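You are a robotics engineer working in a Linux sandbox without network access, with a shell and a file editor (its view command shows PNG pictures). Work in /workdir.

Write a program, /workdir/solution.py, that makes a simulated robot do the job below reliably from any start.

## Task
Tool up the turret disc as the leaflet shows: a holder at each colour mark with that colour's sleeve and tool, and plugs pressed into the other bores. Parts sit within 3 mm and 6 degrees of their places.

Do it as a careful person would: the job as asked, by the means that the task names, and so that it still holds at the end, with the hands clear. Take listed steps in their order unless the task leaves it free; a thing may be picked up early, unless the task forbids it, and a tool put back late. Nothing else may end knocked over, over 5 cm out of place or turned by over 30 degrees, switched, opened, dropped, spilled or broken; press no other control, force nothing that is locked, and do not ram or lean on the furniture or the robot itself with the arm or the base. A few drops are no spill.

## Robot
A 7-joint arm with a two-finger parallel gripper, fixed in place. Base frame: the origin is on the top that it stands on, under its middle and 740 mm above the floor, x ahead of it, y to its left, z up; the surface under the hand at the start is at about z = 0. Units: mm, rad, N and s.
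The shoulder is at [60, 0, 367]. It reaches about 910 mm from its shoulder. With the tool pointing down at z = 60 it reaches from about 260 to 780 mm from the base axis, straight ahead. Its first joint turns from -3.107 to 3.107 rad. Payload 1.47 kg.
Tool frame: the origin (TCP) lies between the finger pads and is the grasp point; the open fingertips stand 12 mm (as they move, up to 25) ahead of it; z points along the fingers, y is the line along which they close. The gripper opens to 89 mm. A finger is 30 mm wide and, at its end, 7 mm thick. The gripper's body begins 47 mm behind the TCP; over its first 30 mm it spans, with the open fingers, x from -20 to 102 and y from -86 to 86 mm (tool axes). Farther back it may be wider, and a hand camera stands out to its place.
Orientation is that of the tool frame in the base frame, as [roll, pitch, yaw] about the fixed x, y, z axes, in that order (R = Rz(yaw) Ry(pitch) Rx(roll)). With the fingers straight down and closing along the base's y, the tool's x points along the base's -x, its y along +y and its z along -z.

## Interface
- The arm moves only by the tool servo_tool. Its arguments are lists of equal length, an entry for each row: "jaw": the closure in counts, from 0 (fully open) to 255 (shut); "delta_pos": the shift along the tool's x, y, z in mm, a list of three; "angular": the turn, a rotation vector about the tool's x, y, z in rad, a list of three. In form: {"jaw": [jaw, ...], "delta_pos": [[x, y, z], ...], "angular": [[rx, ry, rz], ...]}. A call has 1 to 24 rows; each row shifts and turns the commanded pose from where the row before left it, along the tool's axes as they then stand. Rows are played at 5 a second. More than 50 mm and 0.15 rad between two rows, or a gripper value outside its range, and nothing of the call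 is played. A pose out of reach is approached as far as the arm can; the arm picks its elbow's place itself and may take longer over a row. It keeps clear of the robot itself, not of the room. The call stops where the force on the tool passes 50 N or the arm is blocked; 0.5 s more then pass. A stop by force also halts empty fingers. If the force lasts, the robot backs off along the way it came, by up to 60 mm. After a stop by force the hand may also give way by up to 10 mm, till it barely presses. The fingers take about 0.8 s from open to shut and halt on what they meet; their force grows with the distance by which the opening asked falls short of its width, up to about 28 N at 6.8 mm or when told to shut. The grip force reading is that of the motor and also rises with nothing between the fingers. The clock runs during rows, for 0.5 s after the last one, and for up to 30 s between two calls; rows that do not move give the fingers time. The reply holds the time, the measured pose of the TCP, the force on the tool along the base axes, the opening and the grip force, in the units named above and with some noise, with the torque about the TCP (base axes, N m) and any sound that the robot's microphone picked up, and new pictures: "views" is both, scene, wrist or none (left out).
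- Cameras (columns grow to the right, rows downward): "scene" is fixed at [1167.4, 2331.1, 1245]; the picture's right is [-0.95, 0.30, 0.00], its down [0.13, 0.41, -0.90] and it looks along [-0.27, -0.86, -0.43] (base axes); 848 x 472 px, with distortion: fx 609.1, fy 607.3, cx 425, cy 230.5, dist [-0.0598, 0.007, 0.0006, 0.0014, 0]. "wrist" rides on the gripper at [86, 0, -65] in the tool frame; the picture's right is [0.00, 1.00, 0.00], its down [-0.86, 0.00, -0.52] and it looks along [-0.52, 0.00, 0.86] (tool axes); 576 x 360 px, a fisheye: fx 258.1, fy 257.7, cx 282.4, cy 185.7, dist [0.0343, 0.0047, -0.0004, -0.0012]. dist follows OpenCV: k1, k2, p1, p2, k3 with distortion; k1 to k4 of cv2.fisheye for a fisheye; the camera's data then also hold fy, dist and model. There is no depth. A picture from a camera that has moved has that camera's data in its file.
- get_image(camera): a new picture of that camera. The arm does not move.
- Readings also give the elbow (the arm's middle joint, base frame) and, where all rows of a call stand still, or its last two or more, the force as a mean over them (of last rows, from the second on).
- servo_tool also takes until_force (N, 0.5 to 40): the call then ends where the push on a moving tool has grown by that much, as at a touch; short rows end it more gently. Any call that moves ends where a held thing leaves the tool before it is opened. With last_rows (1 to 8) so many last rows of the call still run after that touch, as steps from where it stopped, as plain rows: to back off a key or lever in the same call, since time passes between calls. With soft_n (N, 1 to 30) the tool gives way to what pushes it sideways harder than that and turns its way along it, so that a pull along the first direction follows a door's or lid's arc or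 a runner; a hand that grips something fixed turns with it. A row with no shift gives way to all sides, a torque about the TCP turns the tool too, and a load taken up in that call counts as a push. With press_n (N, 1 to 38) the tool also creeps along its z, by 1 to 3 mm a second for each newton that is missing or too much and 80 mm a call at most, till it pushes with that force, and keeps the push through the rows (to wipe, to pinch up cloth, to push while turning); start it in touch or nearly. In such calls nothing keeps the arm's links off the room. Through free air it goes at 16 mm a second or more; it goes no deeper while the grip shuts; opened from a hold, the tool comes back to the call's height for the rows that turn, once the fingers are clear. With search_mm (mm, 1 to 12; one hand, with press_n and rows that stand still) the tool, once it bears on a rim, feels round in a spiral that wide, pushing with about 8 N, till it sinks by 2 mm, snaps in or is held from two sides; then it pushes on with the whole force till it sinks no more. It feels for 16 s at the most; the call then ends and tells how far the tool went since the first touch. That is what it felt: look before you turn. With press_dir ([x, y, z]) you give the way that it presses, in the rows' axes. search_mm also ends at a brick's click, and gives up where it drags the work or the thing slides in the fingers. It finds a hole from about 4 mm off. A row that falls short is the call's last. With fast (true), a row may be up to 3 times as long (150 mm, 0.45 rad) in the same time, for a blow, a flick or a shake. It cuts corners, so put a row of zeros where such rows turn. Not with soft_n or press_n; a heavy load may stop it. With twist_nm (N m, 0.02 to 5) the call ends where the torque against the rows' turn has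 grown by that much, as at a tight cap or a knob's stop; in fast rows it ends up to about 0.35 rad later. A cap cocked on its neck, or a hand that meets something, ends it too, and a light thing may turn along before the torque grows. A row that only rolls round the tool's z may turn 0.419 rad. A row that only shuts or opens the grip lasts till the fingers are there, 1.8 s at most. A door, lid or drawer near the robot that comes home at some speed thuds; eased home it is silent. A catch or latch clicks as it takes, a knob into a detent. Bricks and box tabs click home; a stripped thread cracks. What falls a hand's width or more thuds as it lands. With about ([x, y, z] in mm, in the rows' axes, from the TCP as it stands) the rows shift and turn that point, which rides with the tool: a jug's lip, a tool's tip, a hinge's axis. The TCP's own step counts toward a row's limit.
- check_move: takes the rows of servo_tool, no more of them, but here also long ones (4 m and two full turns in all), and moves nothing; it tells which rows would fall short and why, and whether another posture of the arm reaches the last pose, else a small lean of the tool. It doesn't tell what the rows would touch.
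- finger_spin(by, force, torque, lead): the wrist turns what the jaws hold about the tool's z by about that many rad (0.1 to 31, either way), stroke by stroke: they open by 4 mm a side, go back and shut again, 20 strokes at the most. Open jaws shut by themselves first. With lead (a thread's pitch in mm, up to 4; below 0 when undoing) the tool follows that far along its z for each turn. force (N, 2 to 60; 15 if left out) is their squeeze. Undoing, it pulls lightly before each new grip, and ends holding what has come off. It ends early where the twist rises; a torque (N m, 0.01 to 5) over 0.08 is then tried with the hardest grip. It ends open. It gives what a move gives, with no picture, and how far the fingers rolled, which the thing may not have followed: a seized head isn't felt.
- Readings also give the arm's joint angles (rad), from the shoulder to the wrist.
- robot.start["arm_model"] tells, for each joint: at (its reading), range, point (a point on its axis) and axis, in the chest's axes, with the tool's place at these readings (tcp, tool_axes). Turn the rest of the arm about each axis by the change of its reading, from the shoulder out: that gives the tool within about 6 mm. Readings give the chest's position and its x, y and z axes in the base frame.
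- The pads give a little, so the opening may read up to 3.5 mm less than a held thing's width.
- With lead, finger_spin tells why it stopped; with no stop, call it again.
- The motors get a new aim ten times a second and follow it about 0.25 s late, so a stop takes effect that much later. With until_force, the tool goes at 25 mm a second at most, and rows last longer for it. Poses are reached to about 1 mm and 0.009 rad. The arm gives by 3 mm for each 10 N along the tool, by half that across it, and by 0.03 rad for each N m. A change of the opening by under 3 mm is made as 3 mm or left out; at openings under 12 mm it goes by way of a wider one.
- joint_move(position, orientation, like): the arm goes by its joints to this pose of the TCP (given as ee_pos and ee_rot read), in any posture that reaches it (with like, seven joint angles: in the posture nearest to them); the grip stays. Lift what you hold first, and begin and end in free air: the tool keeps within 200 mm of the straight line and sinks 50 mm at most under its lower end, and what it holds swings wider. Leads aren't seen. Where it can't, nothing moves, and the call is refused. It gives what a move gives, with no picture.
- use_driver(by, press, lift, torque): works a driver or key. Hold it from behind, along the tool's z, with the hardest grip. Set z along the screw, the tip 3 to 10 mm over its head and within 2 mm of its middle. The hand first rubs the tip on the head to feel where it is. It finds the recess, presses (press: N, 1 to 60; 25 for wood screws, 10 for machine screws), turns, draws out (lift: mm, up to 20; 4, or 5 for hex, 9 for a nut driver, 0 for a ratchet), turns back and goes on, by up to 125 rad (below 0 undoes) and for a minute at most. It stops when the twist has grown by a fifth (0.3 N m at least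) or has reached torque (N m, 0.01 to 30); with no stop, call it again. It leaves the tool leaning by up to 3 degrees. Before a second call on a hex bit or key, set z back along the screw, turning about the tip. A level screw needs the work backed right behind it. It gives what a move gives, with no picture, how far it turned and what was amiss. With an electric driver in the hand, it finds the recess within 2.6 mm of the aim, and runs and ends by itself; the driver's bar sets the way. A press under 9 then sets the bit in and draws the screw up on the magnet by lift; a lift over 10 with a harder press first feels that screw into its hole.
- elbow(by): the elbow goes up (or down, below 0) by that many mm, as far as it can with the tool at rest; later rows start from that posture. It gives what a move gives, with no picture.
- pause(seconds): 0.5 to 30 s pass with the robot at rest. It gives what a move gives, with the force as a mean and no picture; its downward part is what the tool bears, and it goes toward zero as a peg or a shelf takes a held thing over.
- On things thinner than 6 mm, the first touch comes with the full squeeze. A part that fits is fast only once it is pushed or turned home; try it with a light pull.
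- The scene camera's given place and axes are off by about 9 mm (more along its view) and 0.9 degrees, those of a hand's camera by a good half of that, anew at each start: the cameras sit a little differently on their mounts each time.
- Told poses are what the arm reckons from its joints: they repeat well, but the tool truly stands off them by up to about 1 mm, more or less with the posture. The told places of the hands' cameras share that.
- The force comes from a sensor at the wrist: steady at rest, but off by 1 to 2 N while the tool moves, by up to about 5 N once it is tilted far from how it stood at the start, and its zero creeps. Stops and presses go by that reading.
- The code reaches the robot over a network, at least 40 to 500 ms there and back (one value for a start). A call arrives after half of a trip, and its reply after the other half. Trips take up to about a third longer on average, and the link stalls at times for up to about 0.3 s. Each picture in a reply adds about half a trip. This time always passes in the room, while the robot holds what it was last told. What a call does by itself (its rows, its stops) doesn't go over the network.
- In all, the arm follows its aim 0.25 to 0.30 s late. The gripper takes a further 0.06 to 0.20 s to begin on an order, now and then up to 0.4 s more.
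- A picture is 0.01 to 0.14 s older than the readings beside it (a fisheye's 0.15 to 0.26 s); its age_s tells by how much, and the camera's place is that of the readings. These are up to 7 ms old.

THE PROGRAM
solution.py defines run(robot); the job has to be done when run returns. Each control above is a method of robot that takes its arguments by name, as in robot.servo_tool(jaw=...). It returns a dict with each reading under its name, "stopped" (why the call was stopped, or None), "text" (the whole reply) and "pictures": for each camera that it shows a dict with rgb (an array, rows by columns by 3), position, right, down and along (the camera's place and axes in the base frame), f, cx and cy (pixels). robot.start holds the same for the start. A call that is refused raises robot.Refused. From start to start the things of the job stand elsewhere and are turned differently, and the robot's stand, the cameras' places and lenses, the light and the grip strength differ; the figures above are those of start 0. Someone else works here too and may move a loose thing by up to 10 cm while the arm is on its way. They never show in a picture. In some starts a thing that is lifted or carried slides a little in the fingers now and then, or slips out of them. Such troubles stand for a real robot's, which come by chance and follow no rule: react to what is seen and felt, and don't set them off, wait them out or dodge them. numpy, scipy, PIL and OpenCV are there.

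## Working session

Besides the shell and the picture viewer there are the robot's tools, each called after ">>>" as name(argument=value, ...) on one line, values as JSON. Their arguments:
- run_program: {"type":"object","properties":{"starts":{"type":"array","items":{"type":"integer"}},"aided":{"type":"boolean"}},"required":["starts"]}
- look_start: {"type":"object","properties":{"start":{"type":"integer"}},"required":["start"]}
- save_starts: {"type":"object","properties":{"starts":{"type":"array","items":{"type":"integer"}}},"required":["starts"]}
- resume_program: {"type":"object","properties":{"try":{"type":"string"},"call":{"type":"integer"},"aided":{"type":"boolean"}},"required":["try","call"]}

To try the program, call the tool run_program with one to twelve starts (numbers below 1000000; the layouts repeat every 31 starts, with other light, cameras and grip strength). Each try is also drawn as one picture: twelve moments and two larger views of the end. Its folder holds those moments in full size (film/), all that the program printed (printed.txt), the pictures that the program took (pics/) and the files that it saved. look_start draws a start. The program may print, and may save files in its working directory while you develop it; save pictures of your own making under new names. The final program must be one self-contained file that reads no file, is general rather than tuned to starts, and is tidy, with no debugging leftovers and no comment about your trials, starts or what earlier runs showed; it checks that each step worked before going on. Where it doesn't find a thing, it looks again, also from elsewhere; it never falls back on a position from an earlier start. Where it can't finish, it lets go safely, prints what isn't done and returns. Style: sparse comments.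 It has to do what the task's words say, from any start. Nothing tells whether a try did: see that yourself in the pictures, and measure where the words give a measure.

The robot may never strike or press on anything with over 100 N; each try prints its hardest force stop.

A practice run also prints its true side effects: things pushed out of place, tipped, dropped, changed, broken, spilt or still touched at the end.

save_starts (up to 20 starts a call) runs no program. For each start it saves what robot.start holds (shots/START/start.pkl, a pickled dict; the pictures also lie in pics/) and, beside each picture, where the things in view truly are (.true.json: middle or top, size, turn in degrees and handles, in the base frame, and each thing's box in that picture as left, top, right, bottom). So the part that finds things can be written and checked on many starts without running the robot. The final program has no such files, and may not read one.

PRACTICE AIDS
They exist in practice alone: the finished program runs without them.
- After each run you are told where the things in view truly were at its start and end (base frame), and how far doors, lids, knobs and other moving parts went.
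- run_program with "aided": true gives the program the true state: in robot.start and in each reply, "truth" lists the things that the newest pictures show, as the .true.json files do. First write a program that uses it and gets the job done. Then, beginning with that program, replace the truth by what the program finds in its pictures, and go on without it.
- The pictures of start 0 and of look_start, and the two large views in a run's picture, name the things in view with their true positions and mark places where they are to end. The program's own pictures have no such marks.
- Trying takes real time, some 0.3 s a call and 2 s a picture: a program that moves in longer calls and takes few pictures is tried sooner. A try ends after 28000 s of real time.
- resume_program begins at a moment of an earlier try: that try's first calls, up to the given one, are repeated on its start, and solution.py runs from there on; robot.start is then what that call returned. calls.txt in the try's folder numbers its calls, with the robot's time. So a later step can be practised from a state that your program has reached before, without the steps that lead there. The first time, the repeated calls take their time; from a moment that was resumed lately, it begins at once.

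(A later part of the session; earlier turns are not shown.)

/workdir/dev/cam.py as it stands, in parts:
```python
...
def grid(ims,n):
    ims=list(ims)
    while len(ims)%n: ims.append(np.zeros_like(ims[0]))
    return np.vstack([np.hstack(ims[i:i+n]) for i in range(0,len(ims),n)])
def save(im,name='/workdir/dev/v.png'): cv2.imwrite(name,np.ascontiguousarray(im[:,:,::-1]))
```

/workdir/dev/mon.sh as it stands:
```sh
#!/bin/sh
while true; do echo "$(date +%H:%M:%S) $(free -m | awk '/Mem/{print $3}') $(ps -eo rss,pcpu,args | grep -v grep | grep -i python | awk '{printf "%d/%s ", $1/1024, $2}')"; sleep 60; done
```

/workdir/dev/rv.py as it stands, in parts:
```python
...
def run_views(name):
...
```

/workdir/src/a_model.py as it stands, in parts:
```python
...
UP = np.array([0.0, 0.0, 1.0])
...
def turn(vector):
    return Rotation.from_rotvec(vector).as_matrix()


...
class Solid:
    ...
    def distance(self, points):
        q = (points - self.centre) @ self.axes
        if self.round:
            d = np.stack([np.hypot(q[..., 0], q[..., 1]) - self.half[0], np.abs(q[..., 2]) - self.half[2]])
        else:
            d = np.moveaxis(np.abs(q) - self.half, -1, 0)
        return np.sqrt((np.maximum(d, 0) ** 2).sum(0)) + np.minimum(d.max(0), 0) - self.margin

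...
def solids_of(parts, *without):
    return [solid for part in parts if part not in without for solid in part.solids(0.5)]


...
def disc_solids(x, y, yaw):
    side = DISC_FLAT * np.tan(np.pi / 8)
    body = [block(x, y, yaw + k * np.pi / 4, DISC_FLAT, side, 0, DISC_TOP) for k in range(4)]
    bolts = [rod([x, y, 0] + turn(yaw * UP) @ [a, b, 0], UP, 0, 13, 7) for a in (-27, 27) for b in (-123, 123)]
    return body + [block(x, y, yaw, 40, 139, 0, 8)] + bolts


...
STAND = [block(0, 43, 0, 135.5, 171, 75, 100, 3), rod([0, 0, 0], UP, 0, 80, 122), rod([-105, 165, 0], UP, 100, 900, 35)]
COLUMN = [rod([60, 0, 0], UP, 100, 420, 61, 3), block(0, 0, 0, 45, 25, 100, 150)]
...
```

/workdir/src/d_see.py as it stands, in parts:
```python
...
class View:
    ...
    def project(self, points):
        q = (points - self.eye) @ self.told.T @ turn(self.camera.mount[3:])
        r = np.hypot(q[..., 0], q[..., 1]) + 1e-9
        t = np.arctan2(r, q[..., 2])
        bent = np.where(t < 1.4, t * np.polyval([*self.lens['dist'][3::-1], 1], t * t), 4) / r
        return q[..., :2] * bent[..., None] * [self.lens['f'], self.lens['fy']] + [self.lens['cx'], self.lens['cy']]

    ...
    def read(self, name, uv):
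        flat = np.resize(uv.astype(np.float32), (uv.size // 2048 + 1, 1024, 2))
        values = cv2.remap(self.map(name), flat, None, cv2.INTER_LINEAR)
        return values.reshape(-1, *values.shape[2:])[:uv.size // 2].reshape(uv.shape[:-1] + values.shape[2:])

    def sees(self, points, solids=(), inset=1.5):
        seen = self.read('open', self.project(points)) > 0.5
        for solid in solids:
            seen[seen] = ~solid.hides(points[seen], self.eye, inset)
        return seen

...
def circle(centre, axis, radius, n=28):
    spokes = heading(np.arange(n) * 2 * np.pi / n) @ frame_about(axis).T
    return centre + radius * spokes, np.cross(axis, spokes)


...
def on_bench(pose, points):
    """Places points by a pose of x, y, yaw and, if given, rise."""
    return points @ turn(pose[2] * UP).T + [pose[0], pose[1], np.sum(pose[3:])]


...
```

```bash
cd /workdir; cat dev/hook.py dev/build.sh dev/edit.py dev/rv.py dev/mv.py dev/lie.py dev/feas.py dev/t9.py; ps aux | grep mon.sh | head
```

```text
# DEV HOOKS
import pickle, time, traceback, functools
_log = open('log.txt', 'w'); _J = []; _views = []; _n = [0]; _t0 = time.time()
np.set_printoptions(suppress=True, linewidth=250, precision=1)
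def _say(*a):
    t = _J[0].arm.reply['time'] if _J else 0
    print('%4d %6.1f' % (_n[0], t), *a, file=_log, flush=True)
def _p(p):
    return 'None' if p is None else '%s f%s a%s s%.2f' % (p.kind.name, p.foot, np.array2string(p.axis, precision=3), p.score)
def _wrap(owner, name, after=None, before=None):
    f = getattr(owner, name) if not isinstance(owner, dict) else owner[name]
    def g(*a, **k):
        if before: before(*a, **k)
        t = time.time()
        try: r = f(*a, **k)
        except Trouble as e:
            _say('  !!', name, e); raise
        if after: after(r, time.time() - t, *a, **k)
        return r
    if isinstance(owner, dict): owner[name] = g
    else: setattr(owner, name, g)
_note = Arm.note
def _noted(self, reply):
    _note(self, reply)
    if _J: _n[0] += 1
    heard = [l for l in reply.get('text', '').split('\n') if l.startswith('heard') or 'short' in l]
    if self.stopped or heard: _say('    stop:', (self.stopped or '')[:110], heard, self.position, 'F', self.force, 'w', self.width)
Arm.note = _noted
_wrap(Job, '__init__', lambda r, dt, s, *a: _J.append(s))
def _looked(v, dt, s):
    _views.append(dict(n=_n[0], pic=v.lens, position=v.position, rotation=v.rotation, width=v.width, truth=s.arm.reply.get('truth'),
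                       held=s.held and (s.held.kind.name, s.held.foot, s.held.axis), seated=[(k.name, b) for k, b in s.seated],
                       loose=[(p.kind.name, p.foot, p.axis) for p in s.loose]))
    v.number = len(_views) - 1
_wrap(Job, 'look', _looked)
_wrap(Job, 'explore', lambda r, dt, s: _say('explored %.0fs' % dt, s.disc.pose, s.camera.mount[:3], np.degrees(s.camera.mount[3:])))
_wrap(Job, 'find_loose', lambda r, dt, s, v: _say('loose %.0fs' % dt, r, len(v), *['\n        ' + _p(p) for p in s.loose]))
_wrap(Job, 'fit', lambda r, dt, s, step, **k: _say('fit done %.0fs' % dt), lambda s, step, **k: _say('== STEP', step[0].name, step[1]))
def _r(r): return 'yaw %.0f tz %s w %.0f lift %.0f c %.1f q %s out %s away %s' % (np.degrees(np.arctan2(r.rotation[1, 0], r.rotation[0, 0])), r.rotation[:, 2], r.width, r.lift, r.cost, r.joints, r.out, r.away)
_wrap(Job, 'pick', before=lambda s, m, w: _say('pick', _p(m.part), '\n        held', _p(m.held), 'short %.1f cost %.1f' % (shortfall(m.held), m.cost), '\n        pick', _r(m.pick), '\n        put ', _r(m.put)))
_wrap(Job, 'plan_move', lambda r, dt, *a: dt > 5 and _say('  plan %.0fs' % dt, r and r.cost))
_wrap(globals(), 'refit', lambda r, dt, p, vs, so: len(vs) == 1 and _say('  refit v%d' % vs[0].number, p.kind.name, r.head - p.head, 'ang %.1f' % np.degrees(angle_between(r.axis, p.axis)), '%.2f' % r.score))
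_wrap(globals(), 'held_in_view', lambda r, dt, v, h: _say('  held v%d' % v.number, 'dfoot', r.foot - h.foot, 'dhead', r.head - h.head, 'ang %.1f' % np.degrees(np.cross(h.axis, r.axis)[1]), '%.2f' % r.score, 'w', v.width, '%.0fs' % dt))
_wrap(globals(), 'drift_in_view', lambda r, dt, v, *a: _say('  drift v%d' % v.number, r))
_wrap(Job, 'insert', lambda r, dt, s, step, v: _say('  inserted foot', s.held.moved(s.arm.position, s.arm.rotation).foot - s.seat(step).foot, 'F', s.arm.force))
_wrap(Job, 'press_home', lambda r, dt, *a: _say('  pressed, proud %.1f' % r))
_wrap(Job, 'rise_seen', lambda r, dt, *a: _say('  seen proud', r and round(r, 1), 'v%d' % (len(_views) - 1)))
_wrap(Job, 'peek_at', before=lambda *a: _say('  peek'))
_wrap(Job, 'review', lambda r, dt, s, v: _say('review', len(s.seated)))
_wrap(Job, 'survey', before=lambda s: _say('SURVEY'))
_wrap(Job, 'set_down', before=lambda s, m: _say('set down', _p(m.target)))
_wrap(Arm, 'press', lambda r, dt, s, *a, **k: _say('    press', a, k, s.position, 'F', s.force))
_wrap(Arm, 'expect_at', before=lambda s, p, t: np.linalg.norm(p - s.position) > t and _say('    miss', p - s.position, 'q', np.array2string(s.joints, precision=2), s.reply['text'][:300].replace('\n', ' | ')))
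_wrap(Arm, 'swing', lambda r, dt, s, g: np.abs(s.joints - g).max() > 0.25 and _say('    swing off', s.joints, g))
_run = run
def run(robot):
    try: _run(robot)
    except BaseException:
        _say(traceback.format_exc()); raise
    finally:
        s = _J[0]; _say('END %.0fs' % (time.time() - _t0))
        pickle.dump(dict(views=_views, mount=s.camera.mount, gain=s.camera.gain, disc=s.disc and (s.disc.pose, s.disc.marks), bench=s.bench, rack=s.tool_rack,
                         fixtures=[(f.centre, f.axes, f.half, f.round, f.margin) for f in s.fixtures], start={k: v for k, v in robot.start.items() if k != 'pictures'}), open('views.pkl', 'wb'))
#!/bin/sh
cd /workdir; cat src/a_model.py src/b_plan.py src/c_arm.py src/d_see.py src/e_find.py src/f_job.py > solution.py
[ "$1" = final ] || cat dev/hook.py >> solution.py
python3 -m py_compile solution.py && wc -l solution.py
def edit(p,*pairs):
    p='/workdir/src/'+p+'.py'
    s=open(p).read()
    for a,b in pairs:
        assert s.count(a)==1,(p,a,s.count(a))
        s=s.replace(a,b)
    open(p,'w').write(s)
from data import *
def run_views(name):
    d=pickle.load(open(glob.glob(f'/workdir/runs/{name}/views.pkl')[0],'rb')); c=Camera(); c.mount,c.gain=d['mount'],d['gain']
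    vs=[]
    for k,o in enumerate(d['views']):
        v=View(c,o['pic'],o['position'],o['rotation'],o['width']); v.o=o; v.number=k; vs.append(v)
        v.held=o['held'] and Part(K[o['held'][0]],*o['held'][1:])
        v.loose=[Part(K[n],f,a) for n,f,a in o['loose']]
        if d['disc']: v.seated={(K[n],b):Part(K[n],Disc(*d['disc']).spot(b,z=K[n].seat_z)) for n,b in o['seated']}
    d['fix']=[Solid(*f) for f in d['fixtures']]
    return d,vs
def overlay(v,parts=None,z=2,crop=None):
    if parts is None: parts=v.loose+list(getattr(v,'seated',{}).values())+([v.held.moved(v.position,v.rotation)] if v.held else [])
    pts=np.concatenate([part_outline(p,v.eye)[0] for p in parts]) if parts else np.zeros((0,3))
    im=draw(v,pts[v.sees(pts)] if len(pts) else pts,z=z)
    if crop: im=im[crop[1]*z:crop[3]*z,crop[0]*z:crop[2]*z].copy()
    cv2.putText(im,str(v.number),(5,20),0,.7,(255,255,0),2); return im
if __name__=='__main__':
    d,vs=run_views(sys.argv[1]); a=sys.argv[2:]
    if a[0]=='c': cam.save(cam.grid([overlay(vs[int(k)],z=2,crop=(150,70,420,360)) for k in a[1:]],3))
    else: cam.save(cam.grid([overlay(vs[int(k)],z=1) for k in a],3))
# mv.py [c] run:view ...
from rv import *
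a=sys.argv[1:]; crop=a[0]=='c'; a=a[crop:]; cache={}; ims=[]
for t in a:
    r,k=t.split(':')
    if r not in cache: cache[r]=run_views(r if '_' in r else '*_start'+r)[1]
    v=cache[r][int(k)]
    ims.append(overlay(v,z=2,crop=(150,70,420,360)) if crop else overlay(v,z=1))
cam.save(cam.grid(ims,3))
from rv import *
for r in sys.argv[1:]:
    d,vs=run_views(r); pl=Planner(Kinematics(d['start']))
    v0=[v for v in vs if len(v.loose)>=14][0]
    p=[p for p in v0.loose if p.kind.name=='red sleeve'][0]
    print(r,p.foot,p.axis)
    for label,others in (('start',[q for q in v0.loose if q is not p]),('no spot',[q for q in v0.loose if q is not p and q.kind.name!='spot drill'])):
        sol=d['fix']+solids_of(others); res=[]
        for g in grasps_for(p.kind):
            rolls=np.radians([s*90+t for s in (-1,1) for t in range(-24,25,4)])
            P,R=hand_poses(g.held,p,rolls); keep=R[:,2,2]<0.15
            if not keep.any(): continue
            P,R,ro=P[keep],R[keep],rolls[keep]
            low=clearance(placed(hand_points(35,16),P,R),[BENCH]); k=low>0.7
            if not k.any(): continue
            room=pl.hand_room(P[k],R[k],35,sol,spacing=6)
            for a,b,c in zip(room,ro[k],R[k]): res.append((round(a,1),round(np.degrees(np.arctan2(g.held.axis[0],-g.held.axis[2]))),round(np.degrees(b)),g.held.head.round(0).tolist()))
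        res.sort(reverse=True); print('  ',label,res[:4])
        # lengthwise
        res=[]
        mid=p.at(19)
        for sgn in (1,-1):
          y=unit(p.axis*[1,1,0])*sgn
          for dy in (0,-0.15,0.15):
           for lean in np.radians(np.arange(-60,61,6)):
            yy=turn(dy*UP)@y
            R=np.column_stack([np.cross(yy,-UP),yy,-UP])@turn([0,lean,0])
            for x in (-8,0,8):
              for depth in (0,4,8):
                P=mid-R@[x,0,tip_reach(38)-depth]
                if clearance(placed(hand_points(46,16),P[None],R[None]),[BENCH])[0]>0.7:
                    res.append((round(pl.hand_room(P[None],R[None],46,sol,spacing=6)[0],1),sgn,dy,round(np.degrees(lean)),x,depth))
        res.sort(reverse=True); print('     lengthwise',res[:4])
from layout import *
import time
S=load_src('a_model','b_plan'); globals().update({k:v for k,v in vars(S).items() if not k.startswith('__')})
K={k.name:k for k in (PLUG,HOLDER)+SLEEVES+TOOLS}
for s in map(int,sys.argv[1:]):
    th,D,u,v,yaw=layout(s); st=cam.start(s); pl=Planner(Kinematics(st))
    parts=[Part(K[t['name']],np.array([*t['centre'][:2],t['foot_top_z'][0]])) for t in th if t['name'] in K and not t['tilt']]
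    for nm,uu in (('blue sleeve',-340),('green sleeve',-285)):
        if not any(t['name']==nm for t in th): parts.append(Part(K[nm],D+uu*u-25*v+6*UP))
    fix=disc_solids(*D[:2],yaw+np.pi/2)+rack_solids(*(D-285*u+10*v)[:2],yaw,TOOL_RACK)+rack_solids(*(D+260*u+50*v)[:2],yaw,HOLDER_RACK)
    for t in th:
        if t['name']=='leaflet':
            ly=np.radians(t['yaw'])+np.pi/2; fix+=leaflet_solids(*(np.array(t['centre'])-96*heading(ly))[:2],ly)
    for p in parts:
        if p.kind.group=='sleeve' and np.hypot(p.foot[0]-60,p.foot[1])>260 or p.kind.group=='tool' and np.hypot(p.foot[0]-60,p.foot[1])>240: continue
        if p.kind.group in('plug','holder') and np.hypot(p.foot[0]-60,p.foot[1])<760: continue
        t0=time.time()
        sol=fix+[x for q in parts if q is not p and not(p.kind.group=='tool' and q.kind.group!='tool') for x in q.solids(0.5)]
        best=None; bc=30
        for g in grasps_for(p.kind):
            if g.cost>=bc-2: break
            r=pl.reach(g.held,p,sol,22 if p.foot[2]==6 else 6,bc-g.cost-0.3)
            if r: best=(g,r); bc=g.cost+r.cost
        if best:
            g,r=best; print(s,p.kind.name,p.foot.round(),'lean %.0f'%np.degrees(np.arcsin(g.held.axis[0])),'x %.0f'%g.held.head[0],'yaw %.0f'%np.degrees(np.arctan2(r.rotation[1,0],r.rotation[0,0])),'w %.0f cost %.1f %.1f'%(r.width,r.cost,bc),r.joints.round(2),r.out.round(2),r.away.round(2),'%.0fs'%(time.time()-t0),end=' ')
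            t0=time.time(); q=pl.kin.inverse(r.position+r.lift*UP+BACK_OFF*r.away,r.rotation,r.joints[None],15,0)[0][0]
            try: print(len(pl.route(q,np.array(st['joint angles']),28,g.held,sol)),'%.1fs'%(time.time()-t0),flush=True)
            except Trouble as e: print(e,flush=True)
        else: print(s,p.kind.name,p.foot.round(),'NONE','%.0fs'%(time.time()-t0),flush=True)
# t9.py RUN [k...]: re-run the part finder on the surveys of a run
from rv import *
def surveys(vs):
    out=[[]]
    for v in vs:
        if v.width>85 and v.held is None: out[-1].append(v)
        elif out[-1]: out.append([])
    return [g for g in out if len(g)>7]
if __name__=='__main__':
  for name in sys.argv[1:]:
    name,_,which=name.partition(':')
    d,vs=run_views(name); disc=Disc(*d['disc'])
    for n,g in enumerate(surveys(vs)):
        if which and str(n) not in which.split(','): continue
        t0=time.time(); g=g[:24]; seated=g[-1].seated
        things={}
        for v in g:
            for t in v.o['truth'] or []: things[(t['name'],*np.round(t['centre'],-1))]=t
        wanted=[PLUG]*4+[HOLDER]*4+list(SLEEVES+TOOLS)
        for k,b in seated: wanted.remove(k)
        sol=d['fix']+STAND+COLUMN+solids_of(seated.values())
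        ps=find_racked_tools([k for k in TOOLS if k in wanted],d['rack'],g,sol)
        for kind in (HOLDER,PLUG)+SLEEVES+TOOLS:
            m=wanted.count(kind)-sum(p.kind==kind for p in ps)
            if m: ps+=find_parts(kind,m,g,sol+solids_of(ps),d['bench'])
        rep=report(ps,list(things.values())).split(' | ')
        def bad(r):
            try: return float(r.split('[')[0].split()[-1])<0.6 or np.abs(np.array(r.split('[')[1].split(']')[0].split(),float)).max()>2
            except Exception: return True
        print(name,n,'v%d'%g[0].number,len(g),'%d/%d'%(len(ps),len(wanted)),[r for r in rep if bad(r)],'%.0fs'%(time.time()-t0),flush=True)
        for v in g: v.maps.clear()
agent     3509  0.0  0.1   5392  4256 ?        S    19:58   0:00 /bin/sh dev/mon.sh
agent     5422  0.0  0.0   4320  2632 ?        S    21:36   0:00 grep mon.sh
```

View /workdir/start0/pics/000_scene.png

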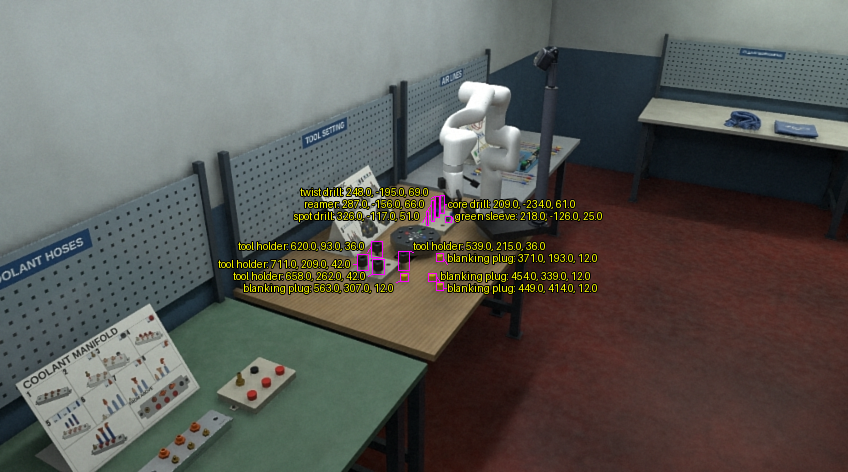

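```bash
cd /workdir; cat dev/data.py dev/layout.py; cat runs/015_start46/printed.txt; tail -40 runs/015_start46/log.txt | cut -c1-220
```

```text
from layout import *
import glob,pickle,cv2,time,os
S=load_src('a_model','b_plan','c_arm','d_see',*(['e_find'] if os.path.exists('/workdir/src/e_find.py') else [])); globals().update({k:v for k,v in vars(S).items() if not k.startswith('__')})
K={k.name:k for k in (PLUG,HOLDER)+SLEEVES+TOOLS}
np.set_printoptions(suppress=True,linewidth=220,precision=2)
FILES=sorted(glob.glob('/workdir/runs/01[01]_*/survey.pkl'))
def load(f):
    d=pickle.load(open(f,'rb')); c=Camera()
    vs=[View(c,o['pictures']['wrist'],np.array(o['ee_pos']),Rotation.from_euler('xyz',o['ee_rot']).as_matrix(),o['width']) for o in d['log']]
    for v,o in zip(vs,d['log']): v.tag=o['tag']
    r=[t for t in d['things'] if t['name']=='reamer'][0]
    yaw=np.radians(r['yaw']); D=np.array(r['centre'])*[1,1,0]-257.5*heading(yaw)-45*heading(yaw+np.pi/2)
    return d,c,vs,np.array([*D[:2],wrap(yaw+np.pi/2)])
def draw(v,pts,col=(0,255,0),im=None,z=2):
    if im is None: im=cv2.resize(np.clip(v.map('image')*120,0,255).astype(np.uint8),None,fx=z,fy=z,interpolation=cv2.INTER_CUBIC)
    for u in v.project(pts):
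        x,y=np.round((u+.5)*z-.5).astype(int)
        if 0<=x<im.shape[1] and 0<=y<im.shape[0]: im[y,x]=col
    return im
def true_leaflet(d):
    t=[t for t in d['things'] if t['name']=='leaflet'][0]; ly=np.radians(t['yaw'])+np.pi/2
    return np.array([*(np.array(t['centre'])-96*heading(ly))[:2],wrap(ly)])
def calibrated(f):
    d,c,vs,D=load(f); c.balance(vs[:3])
    d1=calibrate(c,[v for v in vs if v.tag!='close']); m1=c.mount.copy()
    disc=calibrate(c,vs)
    return d,c,vs,D,disc,(m1,d1.pose)
def fixed(f):
    d,c,vs,D=load(f); m,g,pose,marks,bench,lf,R=pickle.load(open(f.replace('survey','fix'),'rb'))
    c.mount,c.gain=m,g; disc=Disc(pose,marks)
    sol=disc_solids(*disc.pose)+STAND+COLUMN+leaflet_solids(*lf)+rack_solids(*R[0],TOOL_RACK)+rack_solids(*R[1],HOLDER_RACK)
    return d,c,vs,D,disc,bench,lf,R,sol
def report(parts,things):
    out=[]
    for p in parts:
        ts=[t for t in things if t['name']==p.kind.name]
        mid=p.at(p.kind.length/2)
        if not ts: out.append('%s ? %.2f'%(p.kind.name,p.score)); continue
        t=min(ts,key=lambda t:np.linalg.norm(mid-t['centre']))
        out.append('%s %.2f %s t%.0f/%d'%(p.kind.name[:6],p.score,(mid-t['centre']).round(1),np.degrees(np.arccos(p.axis[2])),t['tilt']))
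    return ' | '.join(out)
import sys; sys.path.insert(0,'/workdir/dev')
import cam, numpy as np
def load_src(*names):
    import types
    m=types.ModuleType('sol'); sys.modules['sol']=m
    exec(compile(''.join(open(f'/workdir/src/{n}.py').read() for n in names),'sol','exec'),m.__dict__); return m
def layout(s):
    th=cam.truth(s)
    r=[t for t in th if t['name']=='reamer'][0]
    yaw=np.radians(r['yaw']); ex=np.array([np.cos(yaw),np.sin(yaw),0]); u=-ex; v=np.array([-ex[1],ex[0],0])
    D=np.array(r['centre'])*[1,1,0]+257.5*u-45*v
    return th,D,u,v,yaw
Trying again: the red sleeve cannot be gripped where it is.
Trying again: the red sleeve cannot be gripped where it is.
Trying again: the red sleeve cannot be gripped where it is.
Trying again: the red sleeve cannot be gripped where it is.
Trying again: the red sleeve cannot be gripped where it is.
Trying again: the red sleeve cannot be gripped where it is.
Stopped: the red sleeve could not be fitted.
Not done: red sleeve in bore 1, core drill in bore 7, twist drill in bore 5, reamer in bore 3, spot drill in bore 1
 364  698.3   !! fit the red sleeve cannot be gripped where it is
 364  698.3 SURVEY
 399  773.1 review 10
 399  773.1 loose 15s True 15 
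        core drill f[-117. -315.    6.] a[0. 0. 1.] s0.67 
        twist drill f[ -61.1 -312.4    6. ] a[0. 0. 1.] s0.58 
        reamer f[  -7.2 -313.7    6. ] a[0. 0. 1.] s0.88 
        spot drill f[  47.5 -313.9    6. ] a[0. 0. 1.] s0.72 
        red sleeve f[ 121.2 -291.2    9.5] a[-0.893 -0.439  0.104] s0.82
 399  773.1 == STEP red sleeve 0
 399  773.1   !! fit the red sleeve cannot be gripped where it is
 399  773.1 SURVEY
 435  849.4 review 10
 435  849.4 loose 16s True 15 
        core drill f[-116.6 -314.7    6. ] a[0. 0. 1.] s0.72 
        twist drill f[ -61.4 -312.4    6. ] a[0. 0. 1.] s0.59 
        reamer f[  -6.9 -313.7    6. ] a[0. 0. 1.] s0.88 
        spot drill f[  47.3 -314.     6. ] a[0. 0. 1.] s0.70 
        red sleeve f[ 120.8 -290.9    9.5] a[-0.884 -0.455  0.104] s0.82
 435  849.4 == STEP red sleeve 0
 435  849.4   !! fit the red sleeve cannot be gripped where it is
 435  849.4 SURVEY
 470  923.9 review 10
 470  923.9 loose 14s True 15 
        core drill f[-116.7 -314.6    6. ] a[0. 0. 1.] s0.66 
        twist drill f[ -61.  -312.6    6. ] a[0. 0. 1.] s0.59 
        reamer f[  -6.9 -313.7    6. ] a[0. 0. 1.] s0.87 
        spot drill f[  47.4 -313.9    6. ] a[0. 0. 1.] s0.70 
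        red sleeve f[ 121.2 -291.3    9.5] a[-0.891 -0.442  0.104] s0.82
 470  923.9 == STEP red sleeve 0
 470  923.9   !! fit the red sleeve cannot be gripped where it is
 470  923.9 SURVEY
 505  994.2 review 10
 505  994.2 loose 11s True 15 
        core drill f[-116.4 -314.8    6. ] a[0. 0. 1.] s0.69 
        twist drill f[ -61.3 -312.4    6. ] a[0. 0. 1.] s0.58 
        reamer f[  -7.1 -313.7    6. ] a[0. 0. 1.] s0.87 
        spot drill f[  47.1 -313.9    6. ] a[0. 0. 1.] s0.70 
        red sleeve f[ 121.4 -291.6    9.5] a[-0.898 -0.428  0.104] s0.82
 508 1011.8 END 1845s
```

```bash
cd /workdir/dev; cat > top.py <<'EOF'
from rv import *
def topmap(solids,centre,half=260,s=1.2,extra=()):
    n=int(2*half*s); xs=np.linspace(-half,half,n)
    X,Y=np.meshgrid(centre[0]+xs,centre[1]-xs); H=np.zeros_like(X)
    for z in (2,7,12,20,25,40,60,64,80,95,110,130,200):
        P=np.stack([X,Y,np.full_like(X,z)],-1)
        for so in solids:
            if so.centre[2]-so.extent[2]<z<so.centre[2]+so.extent[2] and np.abs(so.centre[:2]-centre[:2]).max()<half+so.extent[:2].max():
                H[so.distance(P)<0]=z
    im=cv2.applyColorMap(np.clip(np.sqrt(H/200)*255,0,255).astype(np.uint8),cv2.COLORMAP_TURBO)[...,::-1].copy()
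    def px(p): return (int((p[0]-centre[0]+half)*s),int((centre[1]+half-p[1])*s))
    for pts,col in extra:
        for p in pts: cv2.circle(im,px(p),1,col,-1)
    return im
if __name__=='__main__':
    ims=[]
    for r in sys.argv[1:]:
        d,vs=run_views(r)
        v0=[v for v in vs if len(v.loose)>=14][0]
        p=[p for p in v0.loose if p.kind.name=='red sleeve'][0]
        im=topmap(d['fix']+solids_of(v0.loose)+STAND+COLUMN,p.head,extra=[(d['bench'],(255,255,255))])
        cv2.putText(im,r,(5,20),0,.7,(255,255,255),2); ims.append(im)
    cam.save(cam.grid(ims,2))
EOF
OMP_NUM_THREADS=1 python3 top.py 015_start46 015_start83 015_start62 015_start78
```

```text
(no output)
```

View /workdir/dev/v.png

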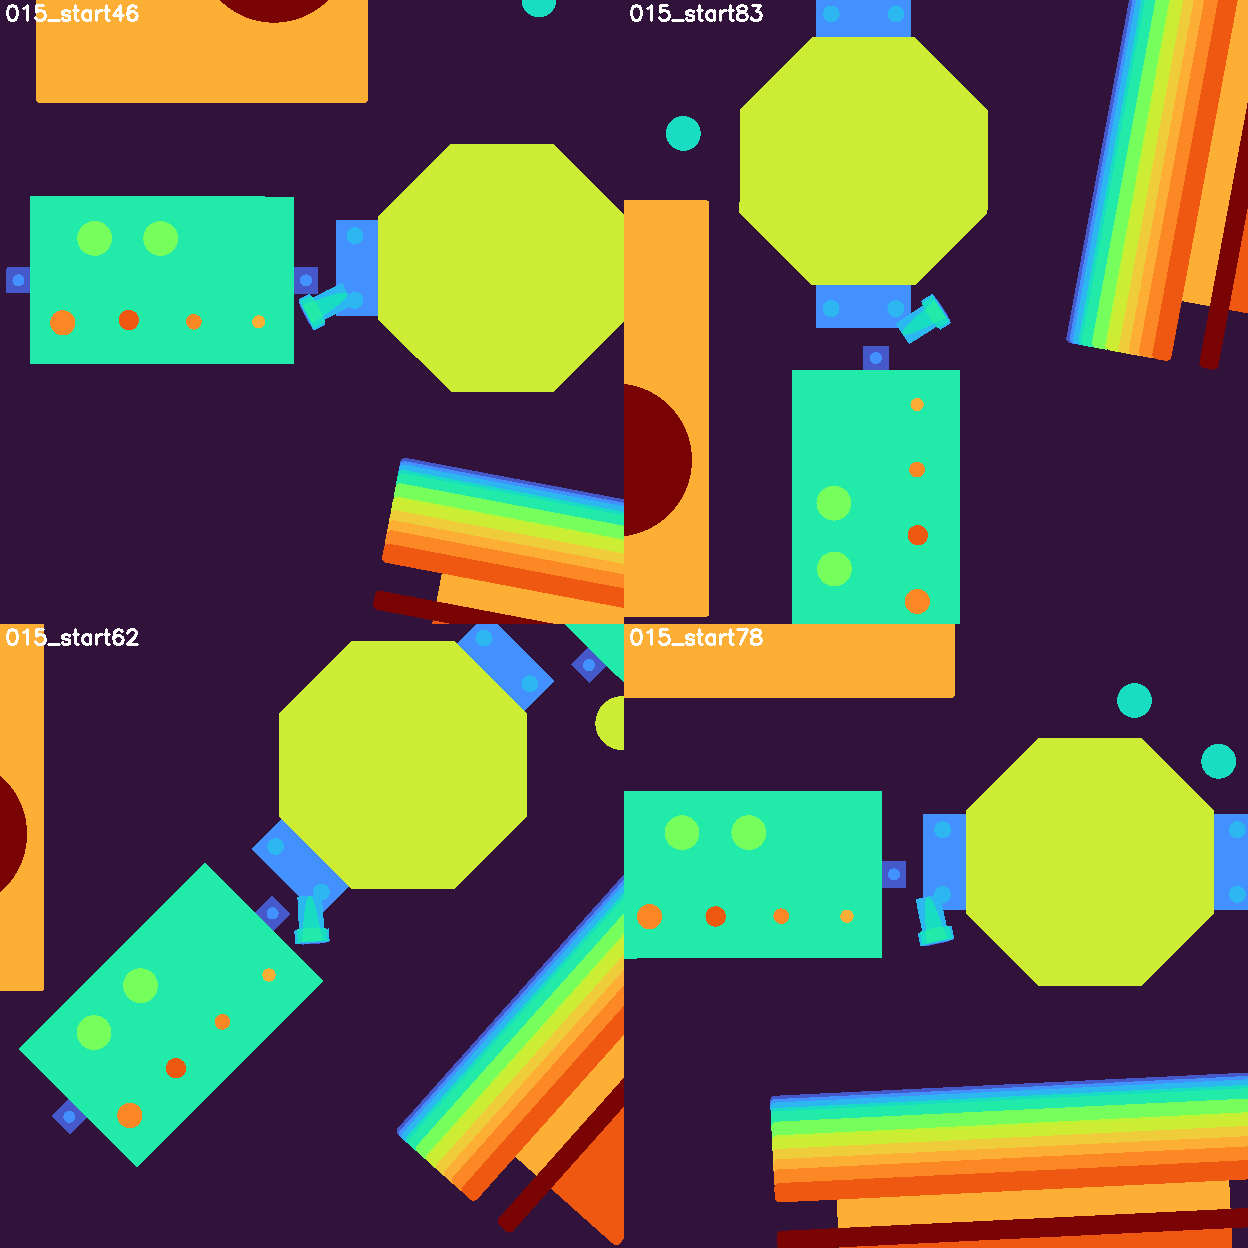

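```bash
cd /workdir/dev; cat best.py; OMP_NUM_THREADS=1 python3 best.py "red sleeve" 015_start46 015_start83 015_start62 015_start78
```

```text
# best.py name run...: crops of the nearest views of a part
from rv import *
ims=[]
for r in sys.argv[2:]:
    d,vs=run_views(r)
    v0=[v for v in vs if any(p.kind.name==sys.argv[1] for p in v.loose)][-1]; p=[p for p in v0.loose if p.kind.name==sys.argv[1]][0]
    print(r,p.foot,p.axis)
    sol=d['fix']+STAND
    for v in nearest_views(p.head,[v for v in vs[-20:]],sol,3):
        u=v.project(p.head).astype(int); x0=int(np.clip(u[0]-67,0,576-135)); y0=int(np.clip(u[1]-50,0,260))
        ims.append(overlay(v,[p],z=4,crop=(x0,y0,x0+135,y0+100)))
cam.save(cam.grid(ims,3))
015_start46 [ 121.38 -291.64    9.5 ] [-0.9  -0.43  0.1 ]
015_start83 [300.87 104.84   9.5 ] [0.82 0.57 0.1 ]
015_start62 [359.98 -52.25   9.5 ] [ 0.05 -0.99  0.1 ]
015_start78 [ 116.41 -297.08    9.5 ] [ 0.22 -0.97  0.1 ]
```

View /workdir/dev/v.png

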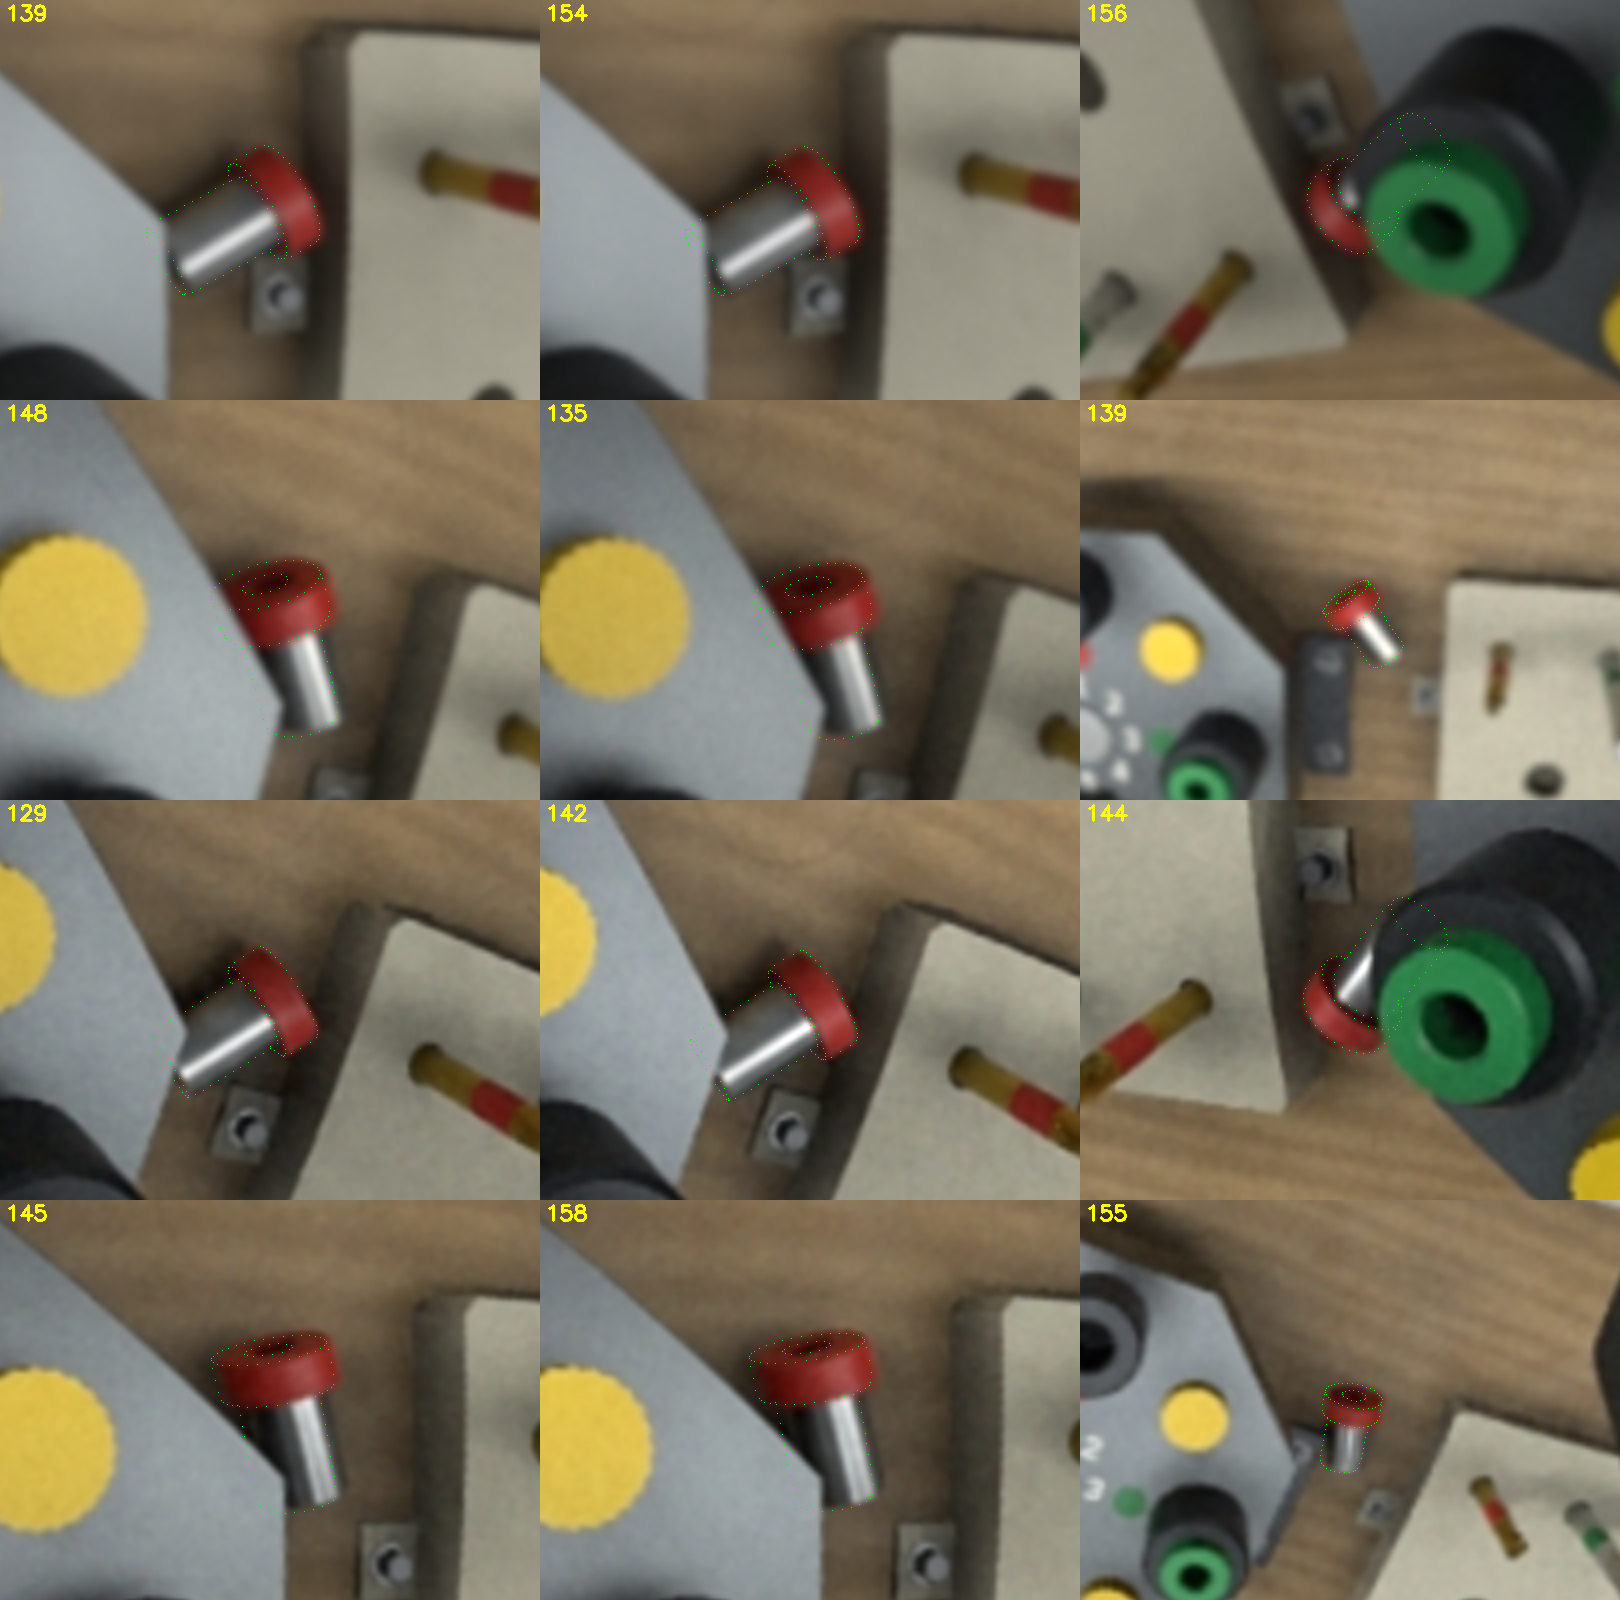

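```bash
cd /workdir/dev; cat > orth.py <<'EOF'
from rv import *
ims=[]
for r in sys.argv[1:]:
    d,vs=run_views(r); D=d['disc'][0]
    for side in (1,-1):
        spot=on_bench(D,np.array([0,side*120,6.]))
        sol=disc_solids(*D)[:4]+STAND
        c=[v for v in vs[:20] if v.sees(on_bench(D,np.array([[a,side*112,6.] for a in (-30,0,30)])),sol).all()]
        c=sorted(c,key=lambda v:np.linalg.norm(v.eye-spot))[:1]
        for v in c:
            a,b=np.meshgrid(np.arange(-70,70,.25),np.arange(90,190,.25))
            P=on_bench(D,np.stack([a,side*b,np.full_like(a,6)],-1))
            im=np.clip(v.read('image',v.project(P))*150,0,255).astype(np.uint8)
            for x in range(-70,70,10): im[::4,(x+70)*4]=(0,255,0) if x else (255,0,0)
            for y in range(90,190,10): im[(y-90)*4,::4]=(0,255,0) if y!=140 else (255,0,0)
            cv2.putText(im,'%s %d v%d'%(r,side,v.number),(5,20),0,.6,(255,255,0),2); ims.append(im); print(r,side,(v.eye-on_bench(D,np.zeros(3)))@turn(D[2]*UP))
cam.save(cam.grid(ims,3))
EOF
OMP_NUM_THREADS=1 python3 orth.py 015_start46 015_start83 015_start62 015_start78 015_start79
```

```text
015_start46 1 [ 16.3   78.03 258.02]
015_start46 -1 [-15.39 -77.6  257.87]
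015_start83 1 [-240.93  250.28   99.76]
015_start83 -1 [166.33 -30.3  499.69]
015_start62 1 [-168.96  298.78  157.84]
015_start62 -1 [ 146.63 -239.11  465.99]
015_start78 1 [-47.2   75.77 461.26]
015_start79 1 [-186.49  246.2   103.21]
015_start79 -1 [-61.63 -38.13 464.31]
```

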